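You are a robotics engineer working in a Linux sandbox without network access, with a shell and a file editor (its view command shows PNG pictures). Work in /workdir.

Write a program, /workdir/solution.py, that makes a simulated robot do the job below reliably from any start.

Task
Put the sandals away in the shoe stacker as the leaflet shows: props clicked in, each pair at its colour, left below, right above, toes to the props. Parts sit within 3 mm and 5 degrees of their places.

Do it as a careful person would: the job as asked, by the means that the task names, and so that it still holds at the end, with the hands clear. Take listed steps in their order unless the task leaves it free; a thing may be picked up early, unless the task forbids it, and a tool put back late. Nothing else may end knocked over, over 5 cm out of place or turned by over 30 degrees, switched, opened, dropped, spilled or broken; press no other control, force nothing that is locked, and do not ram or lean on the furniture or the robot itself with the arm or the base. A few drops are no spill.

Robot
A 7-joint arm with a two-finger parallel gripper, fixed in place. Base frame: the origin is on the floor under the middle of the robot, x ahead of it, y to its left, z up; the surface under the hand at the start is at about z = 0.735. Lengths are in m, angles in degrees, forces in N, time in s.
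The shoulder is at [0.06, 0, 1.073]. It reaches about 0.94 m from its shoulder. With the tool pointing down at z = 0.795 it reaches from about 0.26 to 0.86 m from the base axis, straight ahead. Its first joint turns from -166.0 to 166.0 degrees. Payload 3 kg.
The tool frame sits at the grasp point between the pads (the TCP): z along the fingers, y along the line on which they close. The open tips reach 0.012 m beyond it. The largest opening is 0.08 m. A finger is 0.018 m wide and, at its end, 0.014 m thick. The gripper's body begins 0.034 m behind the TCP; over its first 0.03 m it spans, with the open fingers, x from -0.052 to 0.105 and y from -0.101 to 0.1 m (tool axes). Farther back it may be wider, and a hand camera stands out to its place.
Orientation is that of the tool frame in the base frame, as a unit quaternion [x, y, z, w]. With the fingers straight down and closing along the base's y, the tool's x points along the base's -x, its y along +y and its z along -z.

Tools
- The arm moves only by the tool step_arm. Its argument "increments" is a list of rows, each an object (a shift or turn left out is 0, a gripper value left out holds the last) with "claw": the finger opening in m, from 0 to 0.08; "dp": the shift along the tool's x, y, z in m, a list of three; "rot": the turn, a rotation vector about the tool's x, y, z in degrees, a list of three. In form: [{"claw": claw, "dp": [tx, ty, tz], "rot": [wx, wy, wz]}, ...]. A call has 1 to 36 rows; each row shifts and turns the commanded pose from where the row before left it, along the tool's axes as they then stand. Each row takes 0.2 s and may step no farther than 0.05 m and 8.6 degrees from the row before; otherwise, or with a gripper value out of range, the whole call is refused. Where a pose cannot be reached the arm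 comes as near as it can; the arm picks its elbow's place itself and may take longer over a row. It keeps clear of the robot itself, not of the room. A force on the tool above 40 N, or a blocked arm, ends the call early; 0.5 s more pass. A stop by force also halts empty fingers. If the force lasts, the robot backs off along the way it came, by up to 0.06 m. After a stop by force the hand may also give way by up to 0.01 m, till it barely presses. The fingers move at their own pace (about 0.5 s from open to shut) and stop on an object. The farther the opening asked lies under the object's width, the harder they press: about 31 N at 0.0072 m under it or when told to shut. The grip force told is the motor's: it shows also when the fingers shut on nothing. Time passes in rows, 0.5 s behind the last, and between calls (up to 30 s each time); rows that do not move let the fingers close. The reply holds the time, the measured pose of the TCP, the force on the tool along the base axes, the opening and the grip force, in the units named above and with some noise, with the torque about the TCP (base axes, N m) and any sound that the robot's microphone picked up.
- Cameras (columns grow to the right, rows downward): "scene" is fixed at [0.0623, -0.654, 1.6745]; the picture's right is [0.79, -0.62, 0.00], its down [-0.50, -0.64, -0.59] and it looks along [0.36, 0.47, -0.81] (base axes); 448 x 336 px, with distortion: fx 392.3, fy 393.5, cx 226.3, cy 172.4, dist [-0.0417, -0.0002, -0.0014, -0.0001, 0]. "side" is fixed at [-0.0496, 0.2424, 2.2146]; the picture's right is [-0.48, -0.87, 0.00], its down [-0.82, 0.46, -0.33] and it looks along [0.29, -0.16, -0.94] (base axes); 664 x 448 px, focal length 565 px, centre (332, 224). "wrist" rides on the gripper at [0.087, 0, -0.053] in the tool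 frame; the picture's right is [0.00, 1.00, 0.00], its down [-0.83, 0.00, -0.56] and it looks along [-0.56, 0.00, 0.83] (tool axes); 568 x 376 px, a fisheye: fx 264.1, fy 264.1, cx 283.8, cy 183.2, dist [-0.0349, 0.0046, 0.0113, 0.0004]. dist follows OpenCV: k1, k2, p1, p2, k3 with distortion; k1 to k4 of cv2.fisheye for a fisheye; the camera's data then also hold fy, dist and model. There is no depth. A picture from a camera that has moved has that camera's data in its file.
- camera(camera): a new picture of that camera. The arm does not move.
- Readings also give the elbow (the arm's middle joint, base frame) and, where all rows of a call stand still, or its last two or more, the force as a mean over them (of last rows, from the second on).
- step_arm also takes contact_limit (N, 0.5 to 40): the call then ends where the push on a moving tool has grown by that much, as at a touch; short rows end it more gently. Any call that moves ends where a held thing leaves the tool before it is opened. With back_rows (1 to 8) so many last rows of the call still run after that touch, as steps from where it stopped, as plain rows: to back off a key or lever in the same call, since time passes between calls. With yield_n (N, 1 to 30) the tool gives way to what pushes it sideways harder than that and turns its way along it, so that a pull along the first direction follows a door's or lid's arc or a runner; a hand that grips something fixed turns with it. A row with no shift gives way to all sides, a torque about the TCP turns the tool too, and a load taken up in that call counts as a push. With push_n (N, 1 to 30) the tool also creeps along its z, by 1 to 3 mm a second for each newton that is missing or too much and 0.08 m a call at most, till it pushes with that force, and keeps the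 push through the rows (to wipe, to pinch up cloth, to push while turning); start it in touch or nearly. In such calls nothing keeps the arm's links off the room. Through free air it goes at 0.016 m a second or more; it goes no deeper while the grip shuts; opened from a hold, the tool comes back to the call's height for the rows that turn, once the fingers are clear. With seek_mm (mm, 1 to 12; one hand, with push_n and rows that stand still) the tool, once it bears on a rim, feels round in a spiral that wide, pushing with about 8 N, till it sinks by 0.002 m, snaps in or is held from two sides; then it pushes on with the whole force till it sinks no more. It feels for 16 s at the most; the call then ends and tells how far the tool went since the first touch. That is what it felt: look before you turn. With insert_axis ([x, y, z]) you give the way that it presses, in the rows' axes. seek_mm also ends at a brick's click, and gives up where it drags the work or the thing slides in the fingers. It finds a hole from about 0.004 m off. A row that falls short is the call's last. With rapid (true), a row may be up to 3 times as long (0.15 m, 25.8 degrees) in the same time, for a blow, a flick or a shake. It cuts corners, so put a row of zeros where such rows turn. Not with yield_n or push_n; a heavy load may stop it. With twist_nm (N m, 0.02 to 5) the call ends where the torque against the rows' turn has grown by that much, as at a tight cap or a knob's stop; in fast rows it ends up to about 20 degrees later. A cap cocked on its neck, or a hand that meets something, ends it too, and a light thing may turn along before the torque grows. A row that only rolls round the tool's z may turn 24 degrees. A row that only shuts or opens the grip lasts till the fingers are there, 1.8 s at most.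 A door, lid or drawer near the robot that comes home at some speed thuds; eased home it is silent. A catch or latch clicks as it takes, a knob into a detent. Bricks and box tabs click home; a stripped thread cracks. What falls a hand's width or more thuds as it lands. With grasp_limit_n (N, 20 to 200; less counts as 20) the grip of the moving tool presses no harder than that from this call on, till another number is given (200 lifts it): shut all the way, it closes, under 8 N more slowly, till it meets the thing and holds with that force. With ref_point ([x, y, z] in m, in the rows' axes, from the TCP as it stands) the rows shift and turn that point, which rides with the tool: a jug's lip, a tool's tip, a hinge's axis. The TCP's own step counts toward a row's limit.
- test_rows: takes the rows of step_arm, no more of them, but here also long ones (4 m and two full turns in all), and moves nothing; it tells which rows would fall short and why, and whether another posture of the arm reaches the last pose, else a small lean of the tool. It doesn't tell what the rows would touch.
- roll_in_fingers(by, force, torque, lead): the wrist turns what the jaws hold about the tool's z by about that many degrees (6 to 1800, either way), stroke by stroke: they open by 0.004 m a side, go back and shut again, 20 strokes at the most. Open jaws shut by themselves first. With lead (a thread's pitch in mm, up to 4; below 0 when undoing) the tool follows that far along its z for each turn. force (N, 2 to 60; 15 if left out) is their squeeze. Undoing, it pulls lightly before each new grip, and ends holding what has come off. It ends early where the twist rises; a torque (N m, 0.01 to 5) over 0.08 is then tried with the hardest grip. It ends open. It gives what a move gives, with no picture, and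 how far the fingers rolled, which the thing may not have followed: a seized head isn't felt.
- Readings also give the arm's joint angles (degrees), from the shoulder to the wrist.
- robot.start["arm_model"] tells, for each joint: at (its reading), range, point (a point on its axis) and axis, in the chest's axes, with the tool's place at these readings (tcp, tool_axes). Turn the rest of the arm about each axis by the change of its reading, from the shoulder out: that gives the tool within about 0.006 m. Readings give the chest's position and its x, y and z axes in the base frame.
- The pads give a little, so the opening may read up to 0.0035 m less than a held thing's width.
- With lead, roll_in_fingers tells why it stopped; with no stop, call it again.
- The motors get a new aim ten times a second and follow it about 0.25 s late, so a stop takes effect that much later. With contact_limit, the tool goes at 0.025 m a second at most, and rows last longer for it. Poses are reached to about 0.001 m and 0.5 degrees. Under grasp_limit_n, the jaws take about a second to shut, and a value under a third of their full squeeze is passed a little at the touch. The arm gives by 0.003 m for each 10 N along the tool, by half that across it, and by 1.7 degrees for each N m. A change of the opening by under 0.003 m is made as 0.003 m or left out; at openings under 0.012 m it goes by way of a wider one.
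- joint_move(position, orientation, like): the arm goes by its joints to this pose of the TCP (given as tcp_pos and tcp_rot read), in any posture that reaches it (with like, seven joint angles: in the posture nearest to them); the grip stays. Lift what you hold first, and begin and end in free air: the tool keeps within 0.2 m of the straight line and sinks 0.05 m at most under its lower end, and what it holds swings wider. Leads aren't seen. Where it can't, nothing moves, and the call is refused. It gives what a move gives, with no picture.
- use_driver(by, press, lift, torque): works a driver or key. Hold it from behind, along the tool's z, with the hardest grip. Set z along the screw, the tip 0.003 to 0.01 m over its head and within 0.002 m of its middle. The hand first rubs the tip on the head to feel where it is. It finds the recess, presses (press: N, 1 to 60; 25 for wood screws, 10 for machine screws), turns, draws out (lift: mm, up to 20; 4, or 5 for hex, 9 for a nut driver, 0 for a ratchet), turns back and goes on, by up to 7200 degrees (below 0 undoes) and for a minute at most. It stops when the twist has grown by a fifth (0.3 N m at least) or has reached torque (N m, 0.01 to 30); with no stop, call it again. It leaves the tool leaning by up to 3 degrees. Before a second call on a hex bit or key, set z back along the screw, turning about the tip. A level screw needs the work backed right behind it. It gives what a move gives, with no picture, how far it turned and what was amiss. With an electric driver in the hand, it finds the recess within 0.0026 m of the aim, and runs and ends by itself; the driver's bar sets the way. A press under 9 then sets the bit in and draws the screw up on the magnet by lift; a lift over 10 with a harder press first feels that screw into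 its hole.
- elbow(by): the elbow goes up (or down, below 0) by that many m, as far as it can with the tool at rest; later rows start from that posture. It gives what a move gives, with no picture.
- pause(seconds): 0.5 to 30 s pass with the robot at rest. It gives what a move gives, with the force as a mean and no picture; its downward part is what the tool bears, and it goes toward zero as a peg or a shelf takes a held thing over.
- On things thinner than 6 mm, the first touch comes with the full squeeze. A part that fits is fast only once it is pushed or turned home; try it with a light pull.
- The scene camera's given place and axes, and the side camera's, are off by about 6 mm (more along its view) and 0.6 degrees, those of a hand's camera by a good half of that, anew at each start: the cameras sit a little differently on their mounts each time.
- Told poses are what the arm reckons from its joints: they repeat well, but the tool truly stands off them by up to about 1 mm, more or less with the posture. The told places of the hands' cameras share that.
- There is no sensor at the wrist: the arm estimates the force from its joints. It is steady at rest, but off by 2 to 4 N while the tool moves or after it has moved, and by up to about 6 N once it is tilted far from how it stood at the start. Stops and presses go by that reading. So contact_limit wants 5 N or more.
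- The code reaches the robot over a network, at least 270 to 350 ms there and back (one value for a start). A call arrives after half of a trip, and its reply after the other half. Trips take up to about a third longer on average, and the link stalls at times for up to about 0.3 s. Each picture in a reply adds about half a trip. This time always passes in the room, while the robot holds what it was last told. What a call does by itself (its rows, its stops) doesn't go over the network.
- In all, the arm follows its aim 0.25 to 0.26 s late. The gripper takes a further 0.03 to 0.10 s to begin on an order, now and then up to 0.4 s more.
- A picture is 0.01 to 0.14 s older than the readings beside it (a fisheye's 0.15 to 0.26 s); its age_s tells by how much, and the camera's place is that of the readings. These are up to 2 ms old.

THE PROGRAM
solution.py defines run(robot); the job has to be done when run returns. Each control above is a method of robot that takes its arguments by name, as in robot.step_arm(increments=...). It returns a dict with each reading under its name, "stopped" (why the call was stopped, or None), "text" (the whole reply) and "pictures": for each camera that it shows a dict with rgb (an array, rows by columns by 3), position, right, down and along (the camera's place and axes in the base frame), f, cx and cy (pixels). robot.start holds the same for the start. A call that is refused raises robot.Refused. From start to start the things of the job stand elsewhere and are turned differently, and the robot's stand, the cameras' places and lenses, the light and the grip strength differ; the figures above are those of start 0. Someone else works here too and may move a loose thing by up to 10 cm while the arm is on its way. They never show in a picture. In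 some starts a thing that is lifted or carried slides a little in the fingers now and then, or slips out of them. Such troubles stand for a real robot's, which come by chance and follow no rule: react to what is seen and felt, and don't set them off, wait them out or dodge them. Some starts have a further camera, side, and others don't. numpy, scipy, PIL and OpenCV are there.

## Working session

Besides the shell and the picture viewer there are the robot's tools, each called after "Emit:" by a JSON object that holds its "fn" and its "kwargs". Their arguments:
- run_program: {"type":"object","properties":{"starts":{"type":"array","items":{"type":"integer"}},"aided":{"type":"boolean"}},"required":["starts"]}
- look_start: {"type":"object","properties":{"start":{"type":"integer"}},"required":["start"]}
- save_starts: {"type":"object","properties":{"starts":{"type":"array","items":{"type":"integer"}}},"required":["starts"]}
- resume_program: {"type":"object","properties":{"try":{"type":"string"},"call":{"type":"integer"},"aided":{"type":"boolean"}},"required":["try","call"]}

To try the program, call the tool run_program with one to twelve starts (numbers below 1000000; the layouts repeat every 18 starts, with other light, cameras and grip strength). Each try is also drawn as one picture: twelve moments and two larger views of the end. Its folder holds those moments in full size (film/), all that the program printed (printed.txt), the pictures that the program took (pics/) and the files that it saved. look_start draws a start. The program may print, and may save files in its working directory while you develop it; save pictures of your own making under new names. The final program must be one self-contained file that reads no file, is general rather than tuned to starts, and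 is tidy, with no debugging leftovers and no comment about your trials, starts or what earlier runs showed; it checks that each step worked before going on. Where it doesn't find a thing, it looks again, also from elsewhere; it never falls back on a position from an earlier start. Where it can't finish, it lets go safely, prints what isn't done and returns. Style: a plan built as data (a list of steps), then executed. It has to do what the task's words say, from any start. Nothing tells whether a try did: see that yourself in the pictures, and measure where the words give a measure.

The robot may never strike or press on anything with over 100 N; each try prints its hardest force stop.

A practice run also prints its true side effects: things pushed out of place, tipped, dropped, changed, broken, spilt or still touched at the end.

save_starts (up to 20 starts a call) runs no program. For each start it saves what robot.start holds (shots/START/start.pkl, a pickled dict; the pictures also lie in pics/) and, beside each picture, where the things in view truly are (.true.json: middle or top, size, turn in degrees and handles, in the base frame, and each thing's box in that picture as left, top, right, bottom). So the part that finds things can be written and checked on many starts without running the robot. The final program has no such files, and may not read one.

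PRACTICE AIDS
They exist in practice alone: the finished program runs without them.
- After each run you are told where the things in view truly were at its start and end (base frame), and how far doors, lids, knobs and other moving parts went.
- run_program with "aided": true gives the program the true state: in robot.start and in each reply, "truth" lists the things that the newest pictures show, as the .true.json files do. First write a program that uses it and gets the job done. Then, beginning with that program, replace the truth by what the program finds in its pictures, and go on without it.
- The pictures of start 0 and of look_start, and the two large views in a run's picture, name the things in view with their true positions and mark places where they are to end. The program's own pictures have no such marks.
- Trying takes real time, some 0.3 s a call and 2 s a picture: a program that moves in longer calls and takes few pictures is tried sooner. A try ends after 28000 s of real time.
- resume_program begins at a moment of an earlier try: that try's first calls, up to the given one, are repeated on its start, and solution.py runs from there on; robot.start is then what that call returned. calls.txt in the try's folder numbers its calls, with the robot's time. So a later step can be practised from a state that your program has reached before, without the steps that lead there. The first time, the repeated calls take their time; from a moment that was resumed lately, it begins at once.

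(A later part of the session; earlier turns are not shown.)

```bash
cd /workdir; cat src/a_geometry.py src/b_shapes.py
```

```text
"""Put the sandals away in the shoe stacker, as its leaflet shows.

The parts are found by fitting their known shapes to pictures from the hand camera. Lengths are
in millimetres and angles in degrees; a pose is a 4x4 matrix in the robot's base frame.
"""
from collections import namedtuple
from contextlib import suppress
from itertools import product

import cv2
import numpy as np
from numpy.linalg import inv, norm
from scipy.interpolate import CubicSpline
from scipy.optimize import least_squares
from scipy.spatial.transform import Rotation


# ------------------------------------------------------------------------------------ geometry

def pose(x=0, y=0, z=0, yaw=0, pitch=0, roll=0):
    """A pose from its place and angles; a positive pitch raises its x axis."""
    T = np.eye(4)
    T[:3, :3] = Rotation.from_euler('ZYX', [yaw, -pitch, roll], degrees=True).as_matrix()
    T[:3, 3] = x, y, z
    return T


def nudge(step):
    """The pose, or poses, of a shift and a rotation vector (six numbers)."""
    step = np.asarray(step, float)
    T = np.tile(np.eye(4), step.shape[:-1] + (1, 1))
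    T[..., :3, :3] = Rotation.from_rotvec(step[..., 3:], degrees=True).as_matrix()
    T[..., :3, 3] = step[..., :3]
    return T


def offset(A, B):
    """The shift and rotation vector that lead from pose A to pose B, along A's axes."""
    D = inv(A) @ B
    return np.r_[D[:3, 3], Rotation.from_matrix(D[:3, :3]).as_rotvec(degrees=True)]


def apply(T, points):
    return points @ T[..., :3, :3].swapaxes(-1, -2) + T[..., None, :3, 3]


def raised(T, by):
    T = T.copy()
    T[2, 3] += by
    return T


def at_height(T, z):
    return raised(T, z - T[2, 3])


def wrap(angle):
    return (angle + 180) % 360 - 180


def heading(T):
    """The direction, seen from above, at right angles to the pose's y axis."""
    return np.degrees(np.arctan2(-T[0, 1], T[1, 1]))


def slant(axis):
    """The angle between a unit vector and the vertical."""
    return np.degrees(np.arccos(np.clip(axis[2], -1, 1)))


def lattice(xs, ys, zs):
    return np.array(list(product(xs, ys, zs)), float)


def boxes(*spans):
    """Boxes from spans (x0, x1, y0, y1, z0, z1), each as the map of the unit cube onto it."""
    spans = np.array(spans, float).reshape(-1, 3, 2)
    B = np.tile(np.eye(4), (len(spans), 1, 1))
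    B[:, range(3), range(3)] = abs(spans[..., 1] - spans[..., 0]) / 2
    B[:, :3, 3] = spans.mean(2)
    return B


def corners(solids):
    return apply(solids, lattice((-1, 1), (-1, 1), (-1, 1))).reshape(-1, 3)


def gap(A, B):
    """The clearance between two sets of boxes, at most 60; below zero where they overlap."""
    reach = [abs(S[:, :3, :3]).sum(2) for S in (A, B)]
    apart = A[:, None, :3, 3] - B[None, :, :3, 3]
    i, j = np.nonzero((abs(apart) - reach[0][:, None] - reach[1]).max(2) < 60)
    if not len(i):
        return 60.0
    a, b = A[i, :3, :3].swapaxes(1, 2), B[j, :3, :3].swapaxes(1, 2)
    axes = np.hstack([a, b, np.cross(a[:, :, None], b[:, None]).reshape(-1, 9, 3)])
    length = norm(axes, axis=2)
    spans = abs(axes @ np.hstack([a, b]).swapaxes(1, 2)).sum(2)
    clear = (abs(axes @ apart[i, j, :, None])[..., 0] - spans) / np.maximum(length, 1e-6)
    return min(60.0, np.where(length > 1e-3, clear, -np.inf).max(1).min())


def hidden(points, eye, solids):
    """Which of the points are hidden from the eye by the boxes."""
    into = inv(solids)
    inner = 1 - 0.6 / norm(solids[:, :3, :3], axis=1)[:, None]
    start = apply(into, points)
    way = apply(into, eye[None]) - start + 1e-9
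    t0, t1 = (-inner - start) / way, (inner - start) / way
    enter, leave = np.minimum(t0, t1).max(2), np.maximum(t0, t1).min(2)
    return ((leave > np.maximum(enter, 0)) & (enter < 1)).any(0)


# -------------------------------------------------------------------------------------- shapes

RED, YELLOW, BLUE, VIVID, PALE, SLATE, DARK, LINE = range(8)
COLOURS = {'yellow': YELLOW, 'red': RED, 'blue': BLUE}

# edges: rows of a point, the edge's direction, the way to its paler side (zero if not known) and
#   a flag for the rim of a pale top, which stands out only while the face under it is turned away.
# patches: (points, tint, weight); a negative weight says that the points must not show the tint.
Shape = namedtuple('Shape', 'edges patches solids')
UP = np.array([0.0, 0.0, 1.0])


def line(*stops, paler=0, rim=False, step=3.0, margin=1.5):
    """Edge rows along straight pieces; paler is 1 or -1 for the left or right side, or 'up'."""
    rows = []
    for a, b in zip(np.array(stops[:-1], float), np.array(stops[1:], float)):
        length = norm(b - a)
        way = (b - a) / length
        side = UP if paler == 'up' else paler * np.cross(UP, way)
        for s in np.linspace(margin, length - margin, max(2, round(length / step))):
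            rows.append([*(a + s * way), *way, *side, rim])
    return np.array(rows)


def ring(x0, x1, y0, y1, z, **options):
    return line((x0, y0, z), (x1, y0, z), (x1, y1, z), (x0, y1, z), (x0, y0, z), **options)


def posts(xs, ys, z0, z1):
    return np.vstack([line((x, y, z0), (x, y, z1)) for x, y in product(xs, ys)])


def curve(stops, count, closed=False, paler=0):
    """Edge rows along a smooth curve through the stops."""
    stops = np.array(stops + stops[:1] if closed else stops, float)
    along = np.r_[0, np.cumsum(norm(np.diff(stops, axis=0), axis=1))]
    spline = CubicSpline(along, stops, bc_type='periodic' if closed else 'natural')
    s = (np.arange(count) + 0.5) * along[-1] / count
    way = spline(s, 1) / norm(spline(s, 1), axis=1)[:, None]
    return np.c_[spline(s), way, paler * np.cross(UP, way), np.zeros(count)]


def placed(edges, T):
    turn = T[:3, :3].T
    return np.c_[apply(T, edges[:, :3]), edges[:, 3:6] @ turn, edges[:, 6:9] @ turn, edges[:, 9]]


def joined(*members):
    """One shape out of (shape, pose) pairs."""
    return Shape(np.vstack([placed(shape.edges, T) for shape, T in members]),
                 [(apply(T, points), tint, weight) for shape, T in members for points, tint, weight in shape.patches],
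                 np.concatenate([T @ shape.solids for shape, T in members]))


BAYS = (100, 0, -100)


def base_shape():
    """Origin: the middle of the middle bay. x runs from the cradles to the sockets."""
    edges, solids = [], [(-117.5, 117.5, -155, 155, -14.5, -0.5)]
    for y in BAYS:
        socket, cradle = (88.4, 113.5, y - 24.5, y + 24.5), (-111.5, -88.9, y - 34, y + 34)
        edges += [ring(-82.4, 82.4, y - 31.9, y + 31.9, 0, step=6, margin=12),
                  ring(-75.1, 75.1, y - 24.8, y + 24.8, 0, paler=1, step=6, margin=9),
                  ring(*socket, 12.7, paler=1, rim=True), ring(*socket, 0.4, paler='up', step=4),
                  ring(92.8, 109.1, y - 20.2, y + 20.2, 12.7, paler=-1),
                  line((-88.9, y + 34, 26.6), (-111.5, y + 34, 26.6), (-111.5, y - 34, 26.6),
                       (-88.9, y - 34, 26.6), paler=1, rim=True, step=4),
                  line((-88.9, y - 29, 19), (-88.9, y + 29, 19), paler=1, rim=True, step=4),
                  ring(*cradle, 0.4, paler='up', step=4)]
        solids += [(*socket, 0, 12.7), (*cradle, 0, 19), (-111.5, -107.1, y - 34, y + 34, 19, 26.6),
                   (-111.5, -88.9, y + 30.1, y + 34, 19, 26.6), (-111.5, -88.9, y - 34, y - 30.1, 19, 26.6)]
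    patches = [(np.vstack([BAY_FRAME + (0, y, 0) for y in BAYS]), VIVID, 2),
               (lattice((-60, 0, 60), [y + d for y in BAYS for d in (-14, 14)], (0,)), PALE, 1),
               (lattice((-100, -30, 30, 100), (-145, -50, 50, 145), (0,)), DARK, 1),
               (lattice((-100,), [y + d for y in BAYS for d in (-25, 0, 25)], (20,)), PALE, 1)]
    return Shape(np.vstack(edges), patches, boxes(*solids))


def prop_shape():
    """Origin: the middle of the tenon's foot. The ears stand apart along y."""
    t, w, ear, tenon, waist, shoulder = 7.55, 34.7, 30.4, 19.65, 14.8, 64.1
    edges = [ring(-t, t, -ear, ear, shoulder), ring(-t, t, ear, w, 75), ring(-t, t, -w, -ear, 75),
             ring(-t, t, -tenon, tenon, 0), posts((-t, t), (-w, w), waist, 75),
             posts((-t, t), (-ear, ear), shoulder, 75), posts((-t, t), (-tenon, tenon), 0, waist)]
    for s in (-1, 1):
        edges.append(line((-t, s * tenon, waist), (-t, s * w, waist), (t, s * w, waist), (t, s * tenon, waist)))
    body = np.vstack([lattice((-4, 4), (-30, -10, 10, 30), (20, 40, 60)), lattice((0,), (-15, 15), (5,)),
                      lattice((0,), (-32.5, 32.5), (70,))])
    around = np.vstack([lattice((0,), (-43, 43), (20, 40, 60)), lattice((0,), (-15, 15), (80,)),
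                        lattice((-17, 17), (-25, 0, 25), (20, 60))])
    solids = boxes((-t, t, -w, w, waist, shoulder), (-t, t, -tenon, tenon, 0, waist + 2),
                   (-t, t, ear, w, shoulder - 2, 75), (-t, t, -w, -ear, shoulder - 2, 75))
    return Shape(np.vstack(edges), [(body, SLATE, 2), (around, SLATE, -1)], solids)


def deck_shape():
    """Origin: the middle of the underside. x runs from the lip to the far end."""
    w, stripes = 28.8, -78.2 + 20 * np.arange(9)
    edges = [ring(-105.1, 111, -w, w, 8.9, paler=1, step=4), ring(-110.4, -105.1, -w, w, 20.5, step=6)]
    for x, side in product(stripes, (-1, 1)):
        edges.append(line((x - 1.54 * side, -22, 9.3), (x - 1.54 * side, 22, 9.3), paler=side, step=8, margin=3))
    around = np.vstack([lattice((-80, -25, 25, 80), (-39, 39), (9,)), lattice((120,), (-15, 15), (9,))])
    patches = [(lattice((-88, -48, -8, 32, 72, 104), (-23, 23), (9,)), PALE, 2),
               (lattice(stripes, (-12, 12), (9,)), LINE, 1),
               (lattice((-108,), (-20, 0, 20), (21,)), PALE, -0.5), (around, PALE, -1)]
    return Shape(np.vstack(edges), patches, boxes((-111, 111, -w, w, 0, 9), (-110.6, -105, -w, w, 7, 20.6)))


def sandal_shape(tint, side):
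    """Origin: the middle of the sole's underside. x runs to the toe; side is 1 for a left one."""
    outline = curve([(x, side * y, 14.1 + 0.75 * (x / 80 + (x / 80) ** 2)) for x, y in INSOLE], 110,
                    closed=True, paler=side)
    edges = [outline[(outline[:, 0] < 16) | (outline[:, 0] > 57)],
             curve([(19, side * (1.4 + y), z) for y, z in ((-16, 36.3), (0, 39.2), (16, 36.3))], 10),
             curve([(52, side * (y - 0.9), z) for y, z in ((-16, 31), (0, 33.3), (16, 31))], 10)]
    strap = np.vstack([lattice((25, 36, 47), (-7, 7), (35,)), lattice((25, 36, 47), (-22, 22), (28,))])
    patches = [(strap, tint, 2), (lattice((-69, -28, -12, 2, 66), (-8 * side, 10 * side), (14,)), PALE, 1),
               (outline[::6, :3] - 1.5 * outline[::6, 6:9] - UP, tint, 1),
               (lattice((-58, -49, -40), (2.5 * side + 3,), (14,)), LINE, 0.5)]
    solids = boxes((-80, 5, -20 * side, 25.5 * side, 0, 13.5), (5, 66, -29.5, 29.5, 0, 13.5),
                   (66, 80, -22 * side, 18 * side, 0, 13.5), (19, 52, -28, 28, 12, 30), (19, 40, -17, 17, 28, 36.5),
                   (19, 28, -8, 8, 28, 39))
    return Shape(np.vstack(edges), patches, solids)


def leaflet_shape():
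    """Origin: the middle of the bottom edge. It is known by its dark picture of the stacker from above."""
    face = pose(pitch=60)
    patches = [(lattice((73,), (y,), (0,)), tint, 0.5) for y, tint in ((-82, RED), (-126, YELLOW), (-170, BLUE))]
    patches += [(lattice((30, 70, 110), (-62, -104, -148, -190), (0,)), DARK, 1),
                (lattice((10, 45, 100), (-48, -82, -126, -170, -202), (0,)), PALE, 1)]
    return Shape(placed(ring(17.5, 121.5, -194.5, -57, 0, paler=-1), face),
                 [(apply(face, points), tint, weight) for points, tint, weight in patches],
                 face @ boxes((0, 306, -210, 210, -12, -1)))


def board_shape():
    """Origin: the middle of the top."""
    inside = np.vstack([lattice((-165, 165), range(-400, 401, 50), (0,)), lattice(range(-150, 151, 30), (-440, 440), (0,))])
    outside = np.vstack([lattice((185,), range(-400, 401, 50), (0,)), lattice(range(-150, 151, 30), (-460, 460), (0,))])
    return Shape(ring(-175, 175, -450, 450, 0, paler=-1, step=10), [(inside, DARK, 1), (outside, DARK, -1)],
                 boxes((-175, 175, -450, 450, -8, 0)))


BAY_FRAME = np.vstack([lattice((-50, 0, 50), (-28.4, 28.4), (0,)), lattice((-79, 79), (0,), (0,))])
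INSOLE = [(-77.6, 2.8), (-74.9, -8.6), (-66.4, -15.8), (-55, -17.8), (-35, -17.2), (-15, -17.1), (0.1, -19),
          (18.2, -23.6), (35, -26.5), (51.9, -25.5), (66.3, -21.9), (74.9, -13.5), (76.6, -2), (73.4, 9.3),
          (64.2, 18.3), (52.1, 23.9), (35, 26.7), (15, 26.2), (0.1, 24), (-15, 22.8), (-35, 22.8),
          (-54.9, 22.3), (-65.6, 19.7), (-73.3, 13.1)]
BASE, PROP, DECK, LEAFLET, BOARD = base_shape(), prop_shape(), deck_shape(), leaflet_shape(), board_shape()
```

```bash
cd /workdir; cat src/c_vision.py
```

```text
# -------------------------------------------------------------------------------------- vision

def ramp(value, low, high):
    return np.clip((value - low) / (high - low), 0, 1)


def sample(image, pixels, mode=cv2.INTER_LINEAR):
    """The image's values at an array of (column, row) places with two leading axes."""
    return cv2.remap(image, pixels.astype(np.float32), None, mode)


class View:
    """A picture from the hand camera, with the lens and the place that it was taken from."""

    def __init__(self, picture, fingers, mount):
        self.told = np.eye(4)
        axes = np.array([picture['right'], picture['down'], picture['along']]).T
        self.told[:3, :3] = Rotation.from_matrix(axes).as_matrix()
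        self.told[:3, 3] = np.array(picture['position']) * 1000
        self.camera = self.told @ mount
        self.focal = np.array([picture['f'], picture['fy']])
        self.centre = np.array([picture['cx'], picture['cy']])
        self.bend = np.r_[picture['dist'][::-1], 1]
        self.rgb = cv2.GaussianBlur(picture['rgb'].astype(np.float32), (0, 0), 0.7)
        r, g, b = self.rgb.transpose(2, 0, 1)
        self.layers = np.dstack([(r + g + b) / 3, 1.5 * (b - r), 1.5 * g - 0.75 * (r + b), self.rgb.min(2)])
        rows, columns = np.indices(r.shape)
        free = (np.hypot(columns - self.centre[0], rows - self.centre[1]) < 272).astype(np.uint8)
        free[:4] = free[-50:] = 0
        for solid in fingers:
            outline = self.project(apply(solid, lattice(*[(-1, 0, 1)] * 3)), self.told)
            cv2.fillConvexPoly(free, cv2.convexHull(outline.astype(np.int32)), 0)
        self.free = cv2.erode(free, np.ones((9, 9))).astype(np.float32)
        self.tints = None

    def project(self, points, camera=None):
        camera = self.camera if camera is None else camera
        q = (points - camera[:3, 3]) @ camera[:3, :3]
        radius = np.hypot(q[..., 0], q[..., 1]) + 1e-9
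        angle = np.minimum(np.arctan2(radius, q[..., 2]), 1.5)
        scale = angle * np.polyval(self.bend, angle * angle) / radius
        return self.centre + self.focal * q[..., :2] * scale[..., None]

    def sees(self, points, solids=()):
        seen = sample(self.free, self.project(points)[None])[0] > 0.5
        if len(solids) and seen.any():
            seen[seen] = ~hidden(points[seen], self.camera[:3, 3], solids)
        return seen

    def sees_edges(self, edges, solids):
        turned_away = ((self.camera[:3, 3] - edges[:, :3]) * edges[:, 6:9]).sum(1) > 0
        return self.sees(edges[:, :3], solids) & (turned_away | (edges[:, 9] == 0))

    def classify(self, grey):
        """Make a map for each tint. Colours count relative to the grey board as it is lit nearby."""
        rgb = (cv2.GaussianBlur(self.rgb, (0, 0), 0.8) + 3) / np.float32(grey + 3)
        coarse = np.log(rgb[::4, ::4])
        level = coarse.mean(2, keepdims=True)
        board = (abs(coarse - level).max(2) < 0.035) * (abs(level[..., 0]) < 0.42) * self.free[::4, ::4]
        sums = cv2.GaussianBlur(np.dstack([coarse * board[..., None], board]), (0, 0), 14)
        rgb /= cv2.resize(np.exp(sums[..., :3] / (sums[..., 3:] + 0.02)), rgb.shape[1::-1])
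        r, g, b = rgb.transpose(2, 0, 1)
        light, low, cool = rgb.mean(2), self.layers[..., 3], np.log(b / r)
        red = ramp(1 - np.maximum(g, b) / r, 0.25, 0.45) * ramp(r, 0.7, 1.0)
        yellow = ramp(1 - b / g, 0.2, 0.4) * ramp(g / r, 0.65, 0.75) * ramp(g, 0.7, 1.0)
        blue = ramp(1 - r / b, 0.22, 0.42)
        vivid = np.maximum.reduce([red, yellow, blue])
        pale = ramp(cv2.morphologyEx(light, cv2.MORPH_CLOSE, np.ones((7, 7))), 1.15, 1.45) * (1 - vivid)
        slate = np.maximum(ramp(cool, 0.025, 0.075), ramp(light, 0.8, 0.65) * ramp(cool, -0.05, 0))
        slate *= ramp(cool, 0.35, 0.25) * ramp(light, 1.6, 1.35)
        dark = ramp(light, 1.3, 1.0) * (1 - vivid)
        around = cv2.morphologyEx(low, cv2.MORPH_CLOSE, np.ones((11, 11)))
        thin = cv2.dilate(ramp(1 - (low + 5) / (around + 5), 0.08, 0.22), np.ones((3, 3))) * pale
        self.tints = [m * self.free for m in (red, yellow, blue, vivid, pale, slate, dark, thin)]

    def find_edges(self, edges, reach):
        """For each edge row: the way across it in the picture, how far off it shows, how clearly."""
        at, ahead, beside = self.project(edges[:, :3] + [[[0]], [[0.1]], [[0]]] * edges[:, 3:6]
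                                         + [[[0]], [[0]], [[0.1]]] * edges[:, 6:9])
        along = (ahead - at) / (norm(ahead - at, axis=1)[:, None] + 1e-9)
        across = along[:, ::-1] * (-1, 1)
        paler = np.sign(((beside - at) * across).sum(1))[:, None]
        steps = np.arange(-reach - 1.5, reach + 1.6, 0.5)
        trace = at[:, None] + steps[:, None] * across[:, None]
        profile = sum(sample(self.layers, trace + k * along[:, None], cv2.INTER_CUBIC) for k in (-1.5, 0, 1.5)) / 3
        rise = profile[:, 4:] - profile[:, :-4]
        rise = np.where(paler == 0, norm(rise[..., :3], axis=2), paler * rise[..., 3])
        before, middle, after = rise[:, :-2], rise[:, 1:-1], rise[:, 2:]
        strength = ramp(middle / (profile[:, 3:-3, 0] + 30), 0.02, 0.15) * (middle >= before) * (middle > after)
        strength *= np.sqrt(ramp(middle / (middle.max(1, keepdims=True) + 1e-6), 0, 0.7))
        pick = np.arange(len(edges)), (strength / (1 + (steps[3:-3] / reach) ** 2)).argmax(1)
        bend = np.minimum(before[pick] - 2 * middle[pick] + after[pick], -1e-6)
        shift = steps[3:-3][pick[1]] + np.clip(0.25 * (before[pick] - after[pick]) / bend, -0.25, 0.25)
        return across, shift, strength[pick]


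def fit(shape, guess, views, doubt, others=(), reaches=(8, 5, 3, 3, 2, 2)):
    """Draw a pose onto the shape's edges in the views.

    doubt is how far the guess may be off along and about its own axes. Returns the pose, the
    share of the edges in sight that were found, and how many are in sight.
    """
    T, share, count = guess, 0.0, 0
    prior = 1 / np.square(doubt)
    tries = nudge(np.eye(6) * 0.01)
    for k, reach in enumerate(reaches):
        edges = placed(shape.edges, T)
        if k % 3 == 0:
            solids = np.array([*(T @ shape.solids), *others])
            sight = [(view, view.sees_edges(edges, solids)) for view in views]
        rows = []
        for view, seen in sight:
            if seen.any():
                across, shift, strength = view.find_edges(edges[seen], reach)
                moves = view.project(apply(T @ tries, shape.edges[seen, :3])) - view.project(edges[seen, :3])
                rows.append(np.c_[(moves * across).sum(2).T / 0.01, shift, strength])
        if not rows:
            return guess, 0.0, 0
        J, shift, strength = np.split(np.vstack(rows), [6, 7], axis=1)
        shift, strength, step = shift[:, 0], strength[:, 0], np.zeros(6)
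        for scale in np.array([1, 0.5, 0.25]) * reach:
            weight = strength / (1 + ((shift - J @ step) / scale) ** 2) ** 2 / reach
            step = np.linalg.solve(J.T * weight @ J + np.diag(prior),
                                   J.T * weight @ shift - prior * offset(guess, T))
        T, count = T @ nudge(step), len(shift)
        share = np.mean(ramp(strength, 0, 0.5) * ramp(abs(shift - J @ step), 1.6, 0.8))
    return T, share, count


def likeness(shape, poses, views):
    """For each pose and each patch of the shape, how well the pictures show its tint (0 to 1)."""
    marks = []
    for points, tint, weight in shape.patches:
        world = apply(poses, points)
        pixels = [view.project(world) for view in views]
        shown = sum(sample(view.tints[tint], p) for view, p in zip(views, pixels))
        seen = sum(sample(view.free, p) for view, p in zip(views, pixels))
        mean = (shown / np.maximum(seen, 1)).mean(1)
        marks.append(mean if weight > 0 else 1 - mean)
    return np.array(marks).T


def home_in(shape, guess, views, doubt):
    """Move a rough pose to where the shape's patches suit the pictures best."""
    weights = np.array([abs(weight) for _, _, weight in shape.patches])
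    chance, mean, spread = np.random.default_rng(0), np.zeros(6), np.diag(np.square(doubt))
    for _ in range(8):
        steps = chance.multivariate_normal(mean, spread, 200)
        marks = likeness(shape, guess @ nudge(steps), views) @ weights - 0.01 * np.square(steps / doubt).sum(1)
        best = steps[np.argsort(-marks)[:25]]
        mean, spread = best.mean(0), 0.7 * np.cov(best.T) + 0.3 * spread
    return guess @ nudge(mean)


class Survey:
    """Several views, flattened onto level grids, on which shapes are slid about to find them."""
    CELL = 4.0

    def __init__(self, views, frame, half):
        self.views, self.frame, self.levels = views, frame, {}
        xs, ys = (np.arange(-h, h + 1, self.CELL) for h in half)
        self.grid = lattice(xs, ys, (0,)).reshape(len(xs), len(ys), 3)

    def level(self, z):
        """Each tint's map at this height, as a mean over the views."""
        if z not in self.levels:
            world = apply(self.frame, self.grid + (0, 0, z))
            shown, seen = 0, 1e-3
            for view in self.views:
                pixels, ray = view.project(world), view.camera[:3, 3] - world
                weight = np.float32((200 * ray[..., 2]) ** 2 / np.square(ray).sum(2) ** 2)
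                shown = shown + weight * np.array([sample(m, pixels) for m in view.tints])
                seen = seen + weight * sample(view.free, pixels)
            self.levels[z] = np.pad(shown / seen, ((0, 0), (80, 80), (80, 80)))
        return self.levels[z]

    def candidates(self, shape, attitude, count, turns=48, span=360):
        """The likeliest poses of a shape that rests in this attitude, turned about the vertical."""
        rows, columns = self.grid.shape[:2]
        poses = [pose(yaw=yaw) @ attitude for yaw in np.arange(turns) * span / turns]
        marks = np.zeros((turns, rows, columns), np.float32)
        for mark, T in zip(marks, poses):
            for points, tint, weight in shape.patches:
                total = np.zeros_like(mark)
                for i, j, k in np.round(apply(T, points) / (self.CELL, self.CELL, 6)).astype(int):
                    total += self.level(6 * k)[tint, 80 + i:80 + i + rows, 80 + j:80 + j + columns]
                mark += total * (weight / len(points))
        found = []
        for _ in range(count):
            k, i, j = np.unravel_index(marks.argmax(), marks.shape)
            found.append((marks[k, i, j], self.frame @ pose(*self.grid[i, j]) @ poses[k]))
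            near = np.arange(k - turns // 8, k + turns // 8 + 1) % turns
            marks[near, max(i - 7, 0):i + 8, max(j - 7, 0):j + 8] = -9
        return found
```

```bash
cd /workdir; cat src/d_arm.py src/e_scene.py
```

```text
# ----------------------------------------------------------------------------------------- arm

# A hand pose has its origin at the TCP, z from the fingers to the wrist and the camera towards -x.
TO_TOOL = np.diag([-1.0, 1.0, -1.0, 1.0])
PALM = boxes((-52, 52, -101, 101, 34, 100), (-108, -52, -45, 45, 34, 90), (-50, 50, -50, 50, 100, 260))


class Trouble(Exception):
    """Something has not gone as planned, and things may lie otherwise than was thought."""


class OutOfReach(Trouble):
    """The arm cannot go where it was to go."""


def fingers(opening):
    h = opening / 2
    return boxes(*[span for s in (-1, 1) for span in ((-9, 9, s * h, s * (h + 14), -12, 10),
                                                      (-10, 10, s * h, s * (h + 22), 10, 22),
                                                      (-12, 12, s * (h + 4), s * (h + 32), 22, 36))])


class Linkage:
    """The arm's joints, for telling which poses it reaches, and how."""

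    def __init__(self, start):
        model, chest, tool = start['arm_model'], np.eye(4), np.eye(4)
        chest[:3] = np.c_[np.array(start['chest axes']).T, np.array(start['chest position']) * 1000]
        tool[:3] = np.c_[Rotation.from_matrix(np.array(model['tool_axes']).T).as_matrix(),
                         np.array(model['tcp']) * 1000]
        self.at, self.hand = np.array(model['at']), chest @ tool @ TO_TOOL
        self.low, self.high = (np.array(model['range']) + (3, -3)).T
        self.low[3] = 42
        self.points = apply(chest, np.array(model['point']) * 1000)
        self.axes = np.array(model['axis']) @ chest[:3, :3].T

    def forward(self, joints):
        """The hand's pose, and each joint's axis and a point on it."""
        T, axes, points = np.eye(4), [], []
        turns = nudge(np.c_[np.zeros((7, 3)), self.axes * (joints - self.at)[:, None]])
        for turn, axis, point in zip(turns, self.axes, self.points):
            axes.append(T[:3, :3] @ axis)
            points.append(T[:3, :3] @ point + T[:3, 3])
            turn[:3, 3] = point - turn[:3, :3] @ point
            T = T @ turn
        return T @ self.hand, np.array(axes), np.array(points)

    def polar(self, T):
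        """A pose's distance from the first joint's axis, and its bearing."""
        x, y = T[:2, 3] - self.points[0, :2]
        return np.hypot(x, y), np.degrees(np.arctan2(y, x))

    def solve(self, hand):
        """Joint angles that give this hand pose with the elbow well up, or None."""
        bearing = self.polar(hand @ pose(z=200))[1]
        last = (bearing - heading(hand) + 225) % 360 - 225
        joints = rest = np.clip([bearing, 20, 0, 115, 0, 55, last], self.low, self.high)
        for k in range(40):
            T, axes, points = self.forward(joints)
            miss = np.r_[hand[:3, 3] - T[:3, 3], 5 * T[:3, :3] @ offset(T, hand)[3:]]
            if k > 8 and norm(miss) < 0.5:
                return joints
            J = np.vstack([np.radians(np.cross(axes, T[:3, 3] - points)).T, 5 * axes.T])
            pull = (rest - joints) * (0.05, 0.05, 0.5, 0, 0.25, 0, 0) * (k < 8)
            free = np.ones(7)
            for _ in range(2):
                step = np.linalg.solve((J * free).T @ (J * free) + 0.03 * np.eye(7),
                                       free * (J.T @ miss + 0.03 * pull))
                free = free * ((joints > self.low) | (step > 0)) * ((joints < self.high) | (step < 0))
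            joints = np.clip(joints + step * min(1, 25 / abs(step).max()), self.low, self.high)
        return None

    def skirt(self, path):
        """The path, bent outwards where it would cut close past the robot's own body."""
        least = min(340, self.polar(path[0])[0], self.polar(path[-1])[0])
        for T in path:
            T[:2, 3] += (T[:2, 3] - self.points[0, :2]) * max(0, least / self.polar(T)[0] - 1)
        return path

    def forearm(self, joints):
        """Boxes round the wrist joint and the forearm."""
        elbow, wrist = self.forward(joints)[2][3:5]
        places = [pose(*(wrist + share * (elbow - wrist))) for share in (0, 0.25, 0.5)]
        return np.array(places) @ boxes((-55, 55) * 3)


def between(start, goal, turn=None, step=30.0):
    """Poses at even steps on the straight way to the goal, turning by `turn` about the vertical."""
    turn = wrap(heading(goal) - heading(start)) if turn is None else turn
    lean = offset(pose(yaw=turn) @ start, goal) * (0, 0, 0, 1, 1, 1)
    shift = goal[:3, 3] - start[:3, 3]
    count = int(np.ceil(max(norm(shift) / step, (abs(turn) + norm(lean)) / 7, 1)))
    path = []
    for share in np.arange(1, count + 1) / count:
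        path.append(pose(yaw=share * turn) @ start @ nudge(share * lean))
        path[-1][:3, 3] = start[:3, 3] + share * shift
    return path


class Arm:
    """Moves the hand from where it was last measured, and watches over what it holds."""

    def __init__(self, robot):
        self.robot, self.linkage = robot, Linkage(robot.start)
        self.holding, self.sounds = False, ''
        self.read(robot.start)

    def read(self, reply):
        tool = np.eye(4)
        tool[:3] = np.c_[Rotation.from_quat(reply['tcp_rot']).as_matrix(), np.array(reply['tcp_pos']) * 1000]
        self.hand, self.joints = tool @ TO_TOOL, np.array(reply['joint angles'])
        self.opening, self.squeeze = reply['grip_width'] * 1000, reply['grasp_force']
        self.stopped = reply['stopped'] or ''
        self.sounds += ''.join(row for row in reply['text'].splitlines() if row.startswith('heard'))

    def has_something(self):
        """Whether the fingers press on anything. A weak reading is taken a second time."""
        if self.squeeze < 2:
            self.read(self.robot.pause(seconds=1))
        return self.squeeze >= 2 and self.opening > 6

    def rows(self, path):
        steps = [offset(A @ TO_TOOL, B @ TO_TOOL) for A, B in zip([self.hand, *path], path)]
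        return [{'dp': (step[:3] / 1000).tolist(), 'rot': step[3:].tolist()} for step in steps]

    def send(self, rows, **options):
        """Run the rows; False if they were stopped."""
        for first in range(0, len(rows), 36):
            self.read(self.robot.step_arm(increments=rows[first:first + 36], **options))
            stopped = self.stopped
            if self.holding and ('left the tool' in stopped or not self.has_something()):
                raise Trouble('it slipped out of the fingers')
            if stopped:
                return False
        return True

    def can_follow(self, path):
        return 'fall short' not in self.robot.test_rows(increments=self.rows(path[::-1][::len(path) // 36 + 1][::-1]))['text']

    def follow(self, path):
        if not self.send(self.rows(path)):
            raise Trouble('the arm was stopped on its way')

    def glide(self, goal):
        self.follow(between(self.hand, goal, step=20))

    def settle(self, goal):
        """Go to a pose nearby, and take out what the arm falls short of it."""
        for _ in range(6):
            miss = offset(self.hand, goal)
            if norm(miss[:2]) < 0.55 and abs(miss[2]) < 1.5 and norm(miss[3:]) < 0.45:
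                break
            self.glide(goal if norm(miss) > 2.5 else self.hand @ nudge(0.6 * miss))

    def feel(self, goal, force, step=4.0):
        """Go slowly to the goal; False if the hand meets something first."""
        return self.send(self.rows(between(self.hand, goal, step=step)), contact_limit=force)

    def set_fingers(self, opening):
        self.send([{'claw': opening / 1000}])

    def swing(self, goal):
        """Go to a pose by the joints, which also brings the elbow up."""
        joints, tool = self.linkage.solve(goal), goal @ TO_TOOL
        self.read(self.robot.joint_move(position=(tool[:3, 3] / 1000).tolist(),
                                        orientation=Rotation.from_matrix(tool[:3, :3]).as_quat().tolist(),
                                        like=(self.joints if joints is None else joints).tolist()))

    def turns(self, goal):
        """The two ways round to the goal's heading, first the one that suits the last joint."""
        short = wrap(heading(goal) - heading(self.hand))
        joints = self.linkage.solve(goal)
        bearings = wrap(self.linkage.polar(goal)[1] - self.linkage.polar(self.hand)[1])
        suits = short if joints is None else bearings + self.joints[6] - joints[6]
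        return sorted((short, short - np.copysign(360, short)), key=lambda turn: abs(turn - suits))


# --------------------------------------------------------------------------------------- scene

TABLE_Z = 735.0
BOARD_Z, BAY_Z = TABLE_Z + 8, TABLE_Z + 22.5

# pose: the hand in the part's frame. The others: what the fingers are told before, for and after the grip.
Grip = namedtuple('Grip', 'pose opening closing parting')
# rests: the attitudes in which it may lie, upright first. twins: poses of it that are as good.
# echoes: wrong poses that look much like the right one. sag: extra room to leave under it when it is carried.
Kind = namedtuple('Kind', 'name shape grips rests twins echoes sag')


def leaning(x, y, z, yaws, pitches):
    """Hand poses over a point; a leaning hand is raised so that its tips go no deeper."""
    return [pose(x, y, z + 9 * abs(np.sin(np.radians(p))) + 12 * (np.cos(np.radians(p)) - 1), yaw, p)
            for p in pitches for yaw in yaws]


def prop_kind():
    flat, sideways = pose(pitch=-90), pose(yaw=90, pitch=-90)
    grips = [Grip(pose(z=z, pitch=pitch), 80, 0, 76) for pitch in (0, -12, 12) for z in (52, 58)]
    grips += [Grip(pose(z=z) @ flat @ G, 80, 0, 78) for z in (57, 45, 30)
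              for G in leaning(0, 0, 5.5, (0, 180), (22, 14, 7, 0, -20))]
    grips += [Grip(pose(z=56, yaw=90), 40, 0, 30)]
    grips += [Grip(pose(z=z) @ sideways @ pose(z=22, yaw=yaw, pitch=pitch), 40, 0, 30)
              for z in (52, 35) for pitch in (25, 0, -25) for yaw in (0, 180)]
    grips += [Grip(pose(z=14, pitch=180, yaw=90) @ pose(pitch=pitch), 40, 0, 30) for pitch in (0, 30)]
    rests = [pose(), pose(37, 0, 7.8, pitch=90), pose(37, 0, 35) @ inv(sideways)]
    return Kind('prop', PROP, grips, rests, [pose(), pose(yaw=180)], [], 20)


def deck_kind():
    grips = [Grip(G, opening, 0, 66) for opening in (74, 66) for x in (-15, -40, 15, -65, 45)
             for G in leaning(x, 0, 13.2, (0, 180), (0, -12, 12, -25))]
    echoes = [pose(x, yaw=yaw) for yaw in (0, 180) for x in (0, -20, 20)][1:]
    return Kind('deck', DECK, grips, [pose()], [pose()], [E @ pose(-3.6 * (E[0, 0] < 0)) for E in echoes], 0)


def sandal_kind(colour, side):
    grips = [Grip(G, opening, 35, 56) for opening in (68, 56) for x in (-22, -38, -8, -54)
             for G in leaning(x, 2.6 * side, 13.5, (0, 180), (0, -12, 12, -25))]
    grips += [Grip(G, 76, 48, 70) for G in leaning(36, 0, 19, (0, 180), (0, -15, 15, -30))]
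    grips += [Grip(pose(36, 0, 32, yaw, pitch), 54, 0, 50) for pitch in (0, 15, -15, 24, -24, -33) for yaw in (90, -90)]
    name = f"{'left' if side > 0 else 'right'} {colour} sandal"
    return Kind(name, sandal_shape(COLOURS[colour], side), grips, [pose()], [pose()], [], 0)


class Part:
    """A thing to be put in. Once it is seated, by a step of the plan, it rides with the base."""

    def __init__(self, kind):
        self.kind, self.pose, self.seated, self.clicked = kind, None, None, False

    def solids(self):
        return self.pose @ self.kind.shape.solids


def merit(shape, T, share, views):
    """How well a fitted pose is borne out, by its edges and its colours (0 to 1)."""
    weights = np.array([abs(weight) for _, _, weight in shape.patches])
    return 0.7 * share + 0.3 * likeness(shape, T[None], views)[0] @ weights / weights.sum()


class Scene:
    """Where the base, the board, the leaflet and the parts are, as far as the pictures have shown."""

    def __init__(self):
        self.base = self.board = self.leaflet = self.grey = None
        self.mount, self.bays = np.eye(4), {}
        kinds = [prop_kind()] * 3 + [deck_kind()] * 3 + [sandal_kind(c, s) for c in COLOURS for s in (1, -1)]
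        self.parts = [Part(kind) for kind in kinds]

    def others(self, *but):
        return [part for part in self.parts if part.pose is not None and part not in but]

    def solids(self, *but):
        """The boxes of everything that stands on the board, but for the parts named."""
        fixed = [T @ shape.solids for T, shape in ((self.base, BASE), (self.leaflet, LEAFLET)) if T is not None]
        return np.concatenate([np.zeros((0, 4, 4)), *fixed, *(part.solids() for part in self.others(*but))])

    def ground(self):
        """The boxes of the table, the board and the wall at the table's left end."""
        if self.board is None:
            return boxes((250, 1200, -900, 900, 0, TABLE_Z))
        table = boxes((-200, 600, -900, 700, -60, -8), (-600, 600, 585, 700, -60, 600))
        return self.board @ np.concatenate([BOARD.solids, table])

    def stacker(self):
        """The base and the parts seated on it, as one shape."""
        whole = joined((BASE, pose()), *((p.kind.shape, inv(self.base) @ p.pose) for p in self.others() if p.seated))
        patches = [(points[~hidden(points + 2 * UP, 2000 * UP, whole.solids)], tint, weight)
                   for points, tint, weight in whole.patches if weight > 0]
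        return whole._replace(patches=[patch for patch in patches if len(patch[0])])

    def move_base(self, seen):
        """Take over where on the board the base was seen, and what is seated on it."""
        base = pose(*seen[:2, 3], self.base[2, 3], heading(seen))
        for part in self.others():
            if part.seated:
                part.pose = base @ inv(self.base) @ part.pose
        self.base = base

    def sight_base(self, views):
        """The base's pose as these views show it, or None if it is not about where it was."""
        loose = [box for part in self.others() if not part.seated for box in part.solids()]
        T, share, count = fit(self.stacker(), self.base, views, (4, 4, 1.5, 0.3, 0.3, 1.5), loose,
                              (14, 8, 5, 3, 3, 2, 2))
        if count < 60 or share < 0.5:
            return None
        self.move_base(T)
        return T

    def find_base(self, views, frame, half):
        """Search the views for the base; True if it is found."""
        shape = BASE if self.base is None else self.stacker()
        found = []
        for _, T in Survey(views, frame, half).candidates(shape, np.eye(4), 4, turns=72):
            T = home_in(shape, T, views, np.array((5, 5, 1, 0.1, 0.1, 3)))
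            found.append(fit(shape, T, views, (8, 8, 5, 0.5, 0.5, 4), reaches=(8, 6, 4, 3, 3, 2)))
        T, share, count = max(found, key=lambda result: result[1])
        if share < 0.55 or count < 200:
            return False
        if self.base is None:
            self.base = at_height(T, BAY_Z)
        self.move_base(T)
        return True

    def calibrate(self, views):
        """Find how the camera sits on its mount, from views of the base with the hand turned about."""
        marks, sightings = lattice((-100, 0, 100), (-130, 0, 130), (0,)), []
        for view in views:
            T, share, count = fit(BASE, self.base, [view], (8, 8, 5, 1, 1, 2), reaches=(14, 8, 5, 3, 3, 2, 2))
            if share > 0.6 and count > 300:
                sightings.append((view, view.project(apply(T, marks)), view.sees(apply(T, marks))))

        def misses(x):
            points = apply(self.base @ pose(*x[6:]), marks)
            rows = [(view.project(points, view.told @ nudge(x[:6])) - at)[seen] for view, at, seen in sightings]
            return np.r_[np.concatenate(rows, None), x[:3] / 6, x[3:6] / 0.6, self.base[2, 3] + x[8] - BAY_Z]

        if len(sightings) < 4:
            return False
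        best = least_squares(misses, np.zeros(10), loss='soft_l1', f_scale=0.5)
        if np.median(abs(best.fun)) > 0.6:
            return False
        self.mount, self.base = nudge(best.x[:6]), self.base @ pose(*best.x[6:])
        for view in views:
            view.camera = view.told @ self.mount
        return True

    def read_colours(self, views):
        """Take the grey of the board beside the base, and then each bay's colour; True if all three show."""
        beside = apply(self.base, lattice(range(-200, 110, 10), [*range(-440, -165, 10), *range(170, 445, 10)], (-14.5,)))
        colours = np.vstack([sample(view.rgb, view.project(beside)[None])[0][view.sees(beside)] for view in views])
        self.grey = np.percentile(colours, 40, axis=0)
        for _ in range(3):
            self.grey = np.median(colours[abs(np.log((colours + 3) / (self.grey + 3))).max(1) < 0.25], axis=0)
        for view in views:
            view.classify(self.grey)
        frame = Shape(None, [(BAY_FRAME, tint, 1) for tint in COLOURS.values()], None)
        marks = likeness(frame, np.array([self.base @ pose(y=y) for y in BAYS]), views)
        bays = {list(COLOURS)[row.argmax()]: y for row, y in zip(marks, BAYS)}
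        self.bays = bays if len(bays) == len(BAYS) else {}
        return bool(self.bays)

    def find_board_and_leaflet(self, views):
        """Search for both near the base; True if both are found."""
        guess = home_in(BOARD, self.base @ pose(-50, 0, -14.5), views, np.array((30, 30, 0.1, 0.1, 0.1, 4)))
        self.board, share, _ = fit(BOARD, guess, views, (20, 20, 0.1, 0.1, 0.1, 3), self.solids(), (16, 12, 8, 5, 3, 3))
        found = []
        for _, T in Survey(views, self.board @ pose(270, 0, -8), (160, 200)).candidates(LEAFLET, pose(yaw=-40), 3, 16, 80):
            T = home_in(LEAFLET, T, views, np.array((4, 4, 0.1, 0.1, 0.1, 4)))
            found.append(fit(LEAFLET, T, views, (5, 5, 1, 0.3, 0.3, 5)))
        T, leaflet_share, count = max(found, key=lambda result: result[1])
        if leaflet_share > 0.7 and count > 60:
            self.leaflet = T
        return share > 0.4 and self.leaflet is not None

    def sight(self, part, guess, views, doubt, echoes=True, reaches=(12, 8, 5, 3, 3, 2, 2)):
        """Fit a part from a guess and from its echoes: the best pose, its share of edges found, their count."""
        kind, others = part.kind, self.solids(part)
        best = fit(kind.shape, guess, views, doubt, others, reaches)
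        if echoes and kind.echoes:
            fits = [best] + [fit(kind.shape, best[0] @ E, views, doubt, others, (4, 3, 2)) for E in kind.echoes]
            best = max(fits, key=lambda f: merit(kind.shape, f[0], f[1], views) + 0.03 * (f is fits[0]))
        return best

    def is_gone(self, part, views):
        """Whether the views show that the part is not where it was."""
        _, share, count = self.sight(part, part.pose, views, (1.5, 1.5, 1, 1, 1, 1.5), False, (5, 3, 2))
        return count > 50 and share < 0.35

    def check(self, views):
        """Follow the parts that are still about where they were, and forget where the others were."""
        for part in sorted(self.others(), key=lambda part: -part.pose[2, 3]):
            T, share, count = self.sight(part, part.pose, views, (3, 3, 1, 1.5, 1.5, 3), reaches=(6, 4, 3, 2, 2))
            moved = offset(part.pose, T)
            if count < 60 or part.clicked:
                continue
            if share < 0.5:
                part.pose, part.seated = None, None
            elif not part.seated or norm(moved[:3]) > 1.5 or norm(moved[3:]) > 2.5:
                part.pose, part.seated = T, None

    def search(self, views, strays):
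        """Look for the parts whose places are not known: flat on the board or, as strays, anyhow on anything."""
        survey = Survey(views, self.board @ pose(50), (250, 600))
        doubt = np.array((5, 5, 7, 10, 10, 7) if strays else (4, 4, 1.5, 1.5, 1.5, 5))
        found, lost = [], {part.kind.name: part for part in self.parts if part.pose is None}
        for part in lost.values():
            kind = part.kind
            rests = [raised(rest, z) for rest in kind.rests for z in (0, 16, 36, 60)] if strays else kind.rests[:1]
            for rest in rests:
                for _, T in survey.candidates(kind.shape, rest, 4 + 2 * sum(p.kind is kind for p in self.parts)):
                    if self.is_free(kind, T, 8):
                        T, share, count = self.sight(part, home_in(kind.shape, T, views, doubt), views, doubt)
                        if count > 80:
                            found.append((merit(kind.shape, T, share, views), kind, T))
        for mark, kind, T in sorted(found, key=lambda result: -result[0]):
            waiting = [part for part in self.parts if part.kind is kind and part.pose is None]
            if waiting and mark > 0.62 and self.is_free(kind, T, 4):
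                waiting[0].pose = T

    def is_free(self, kind, T, slack):
        """Whether a part could be at this pose without lying in another or under the table."""
        solids = T @ kind.shape.solids
        taken = [part.solids() for part in self.others()]
        return corners(solids)[:, 2].min() > TABLE_Z - slack and all(gap(solids, S) > -slack for S in taken)
```

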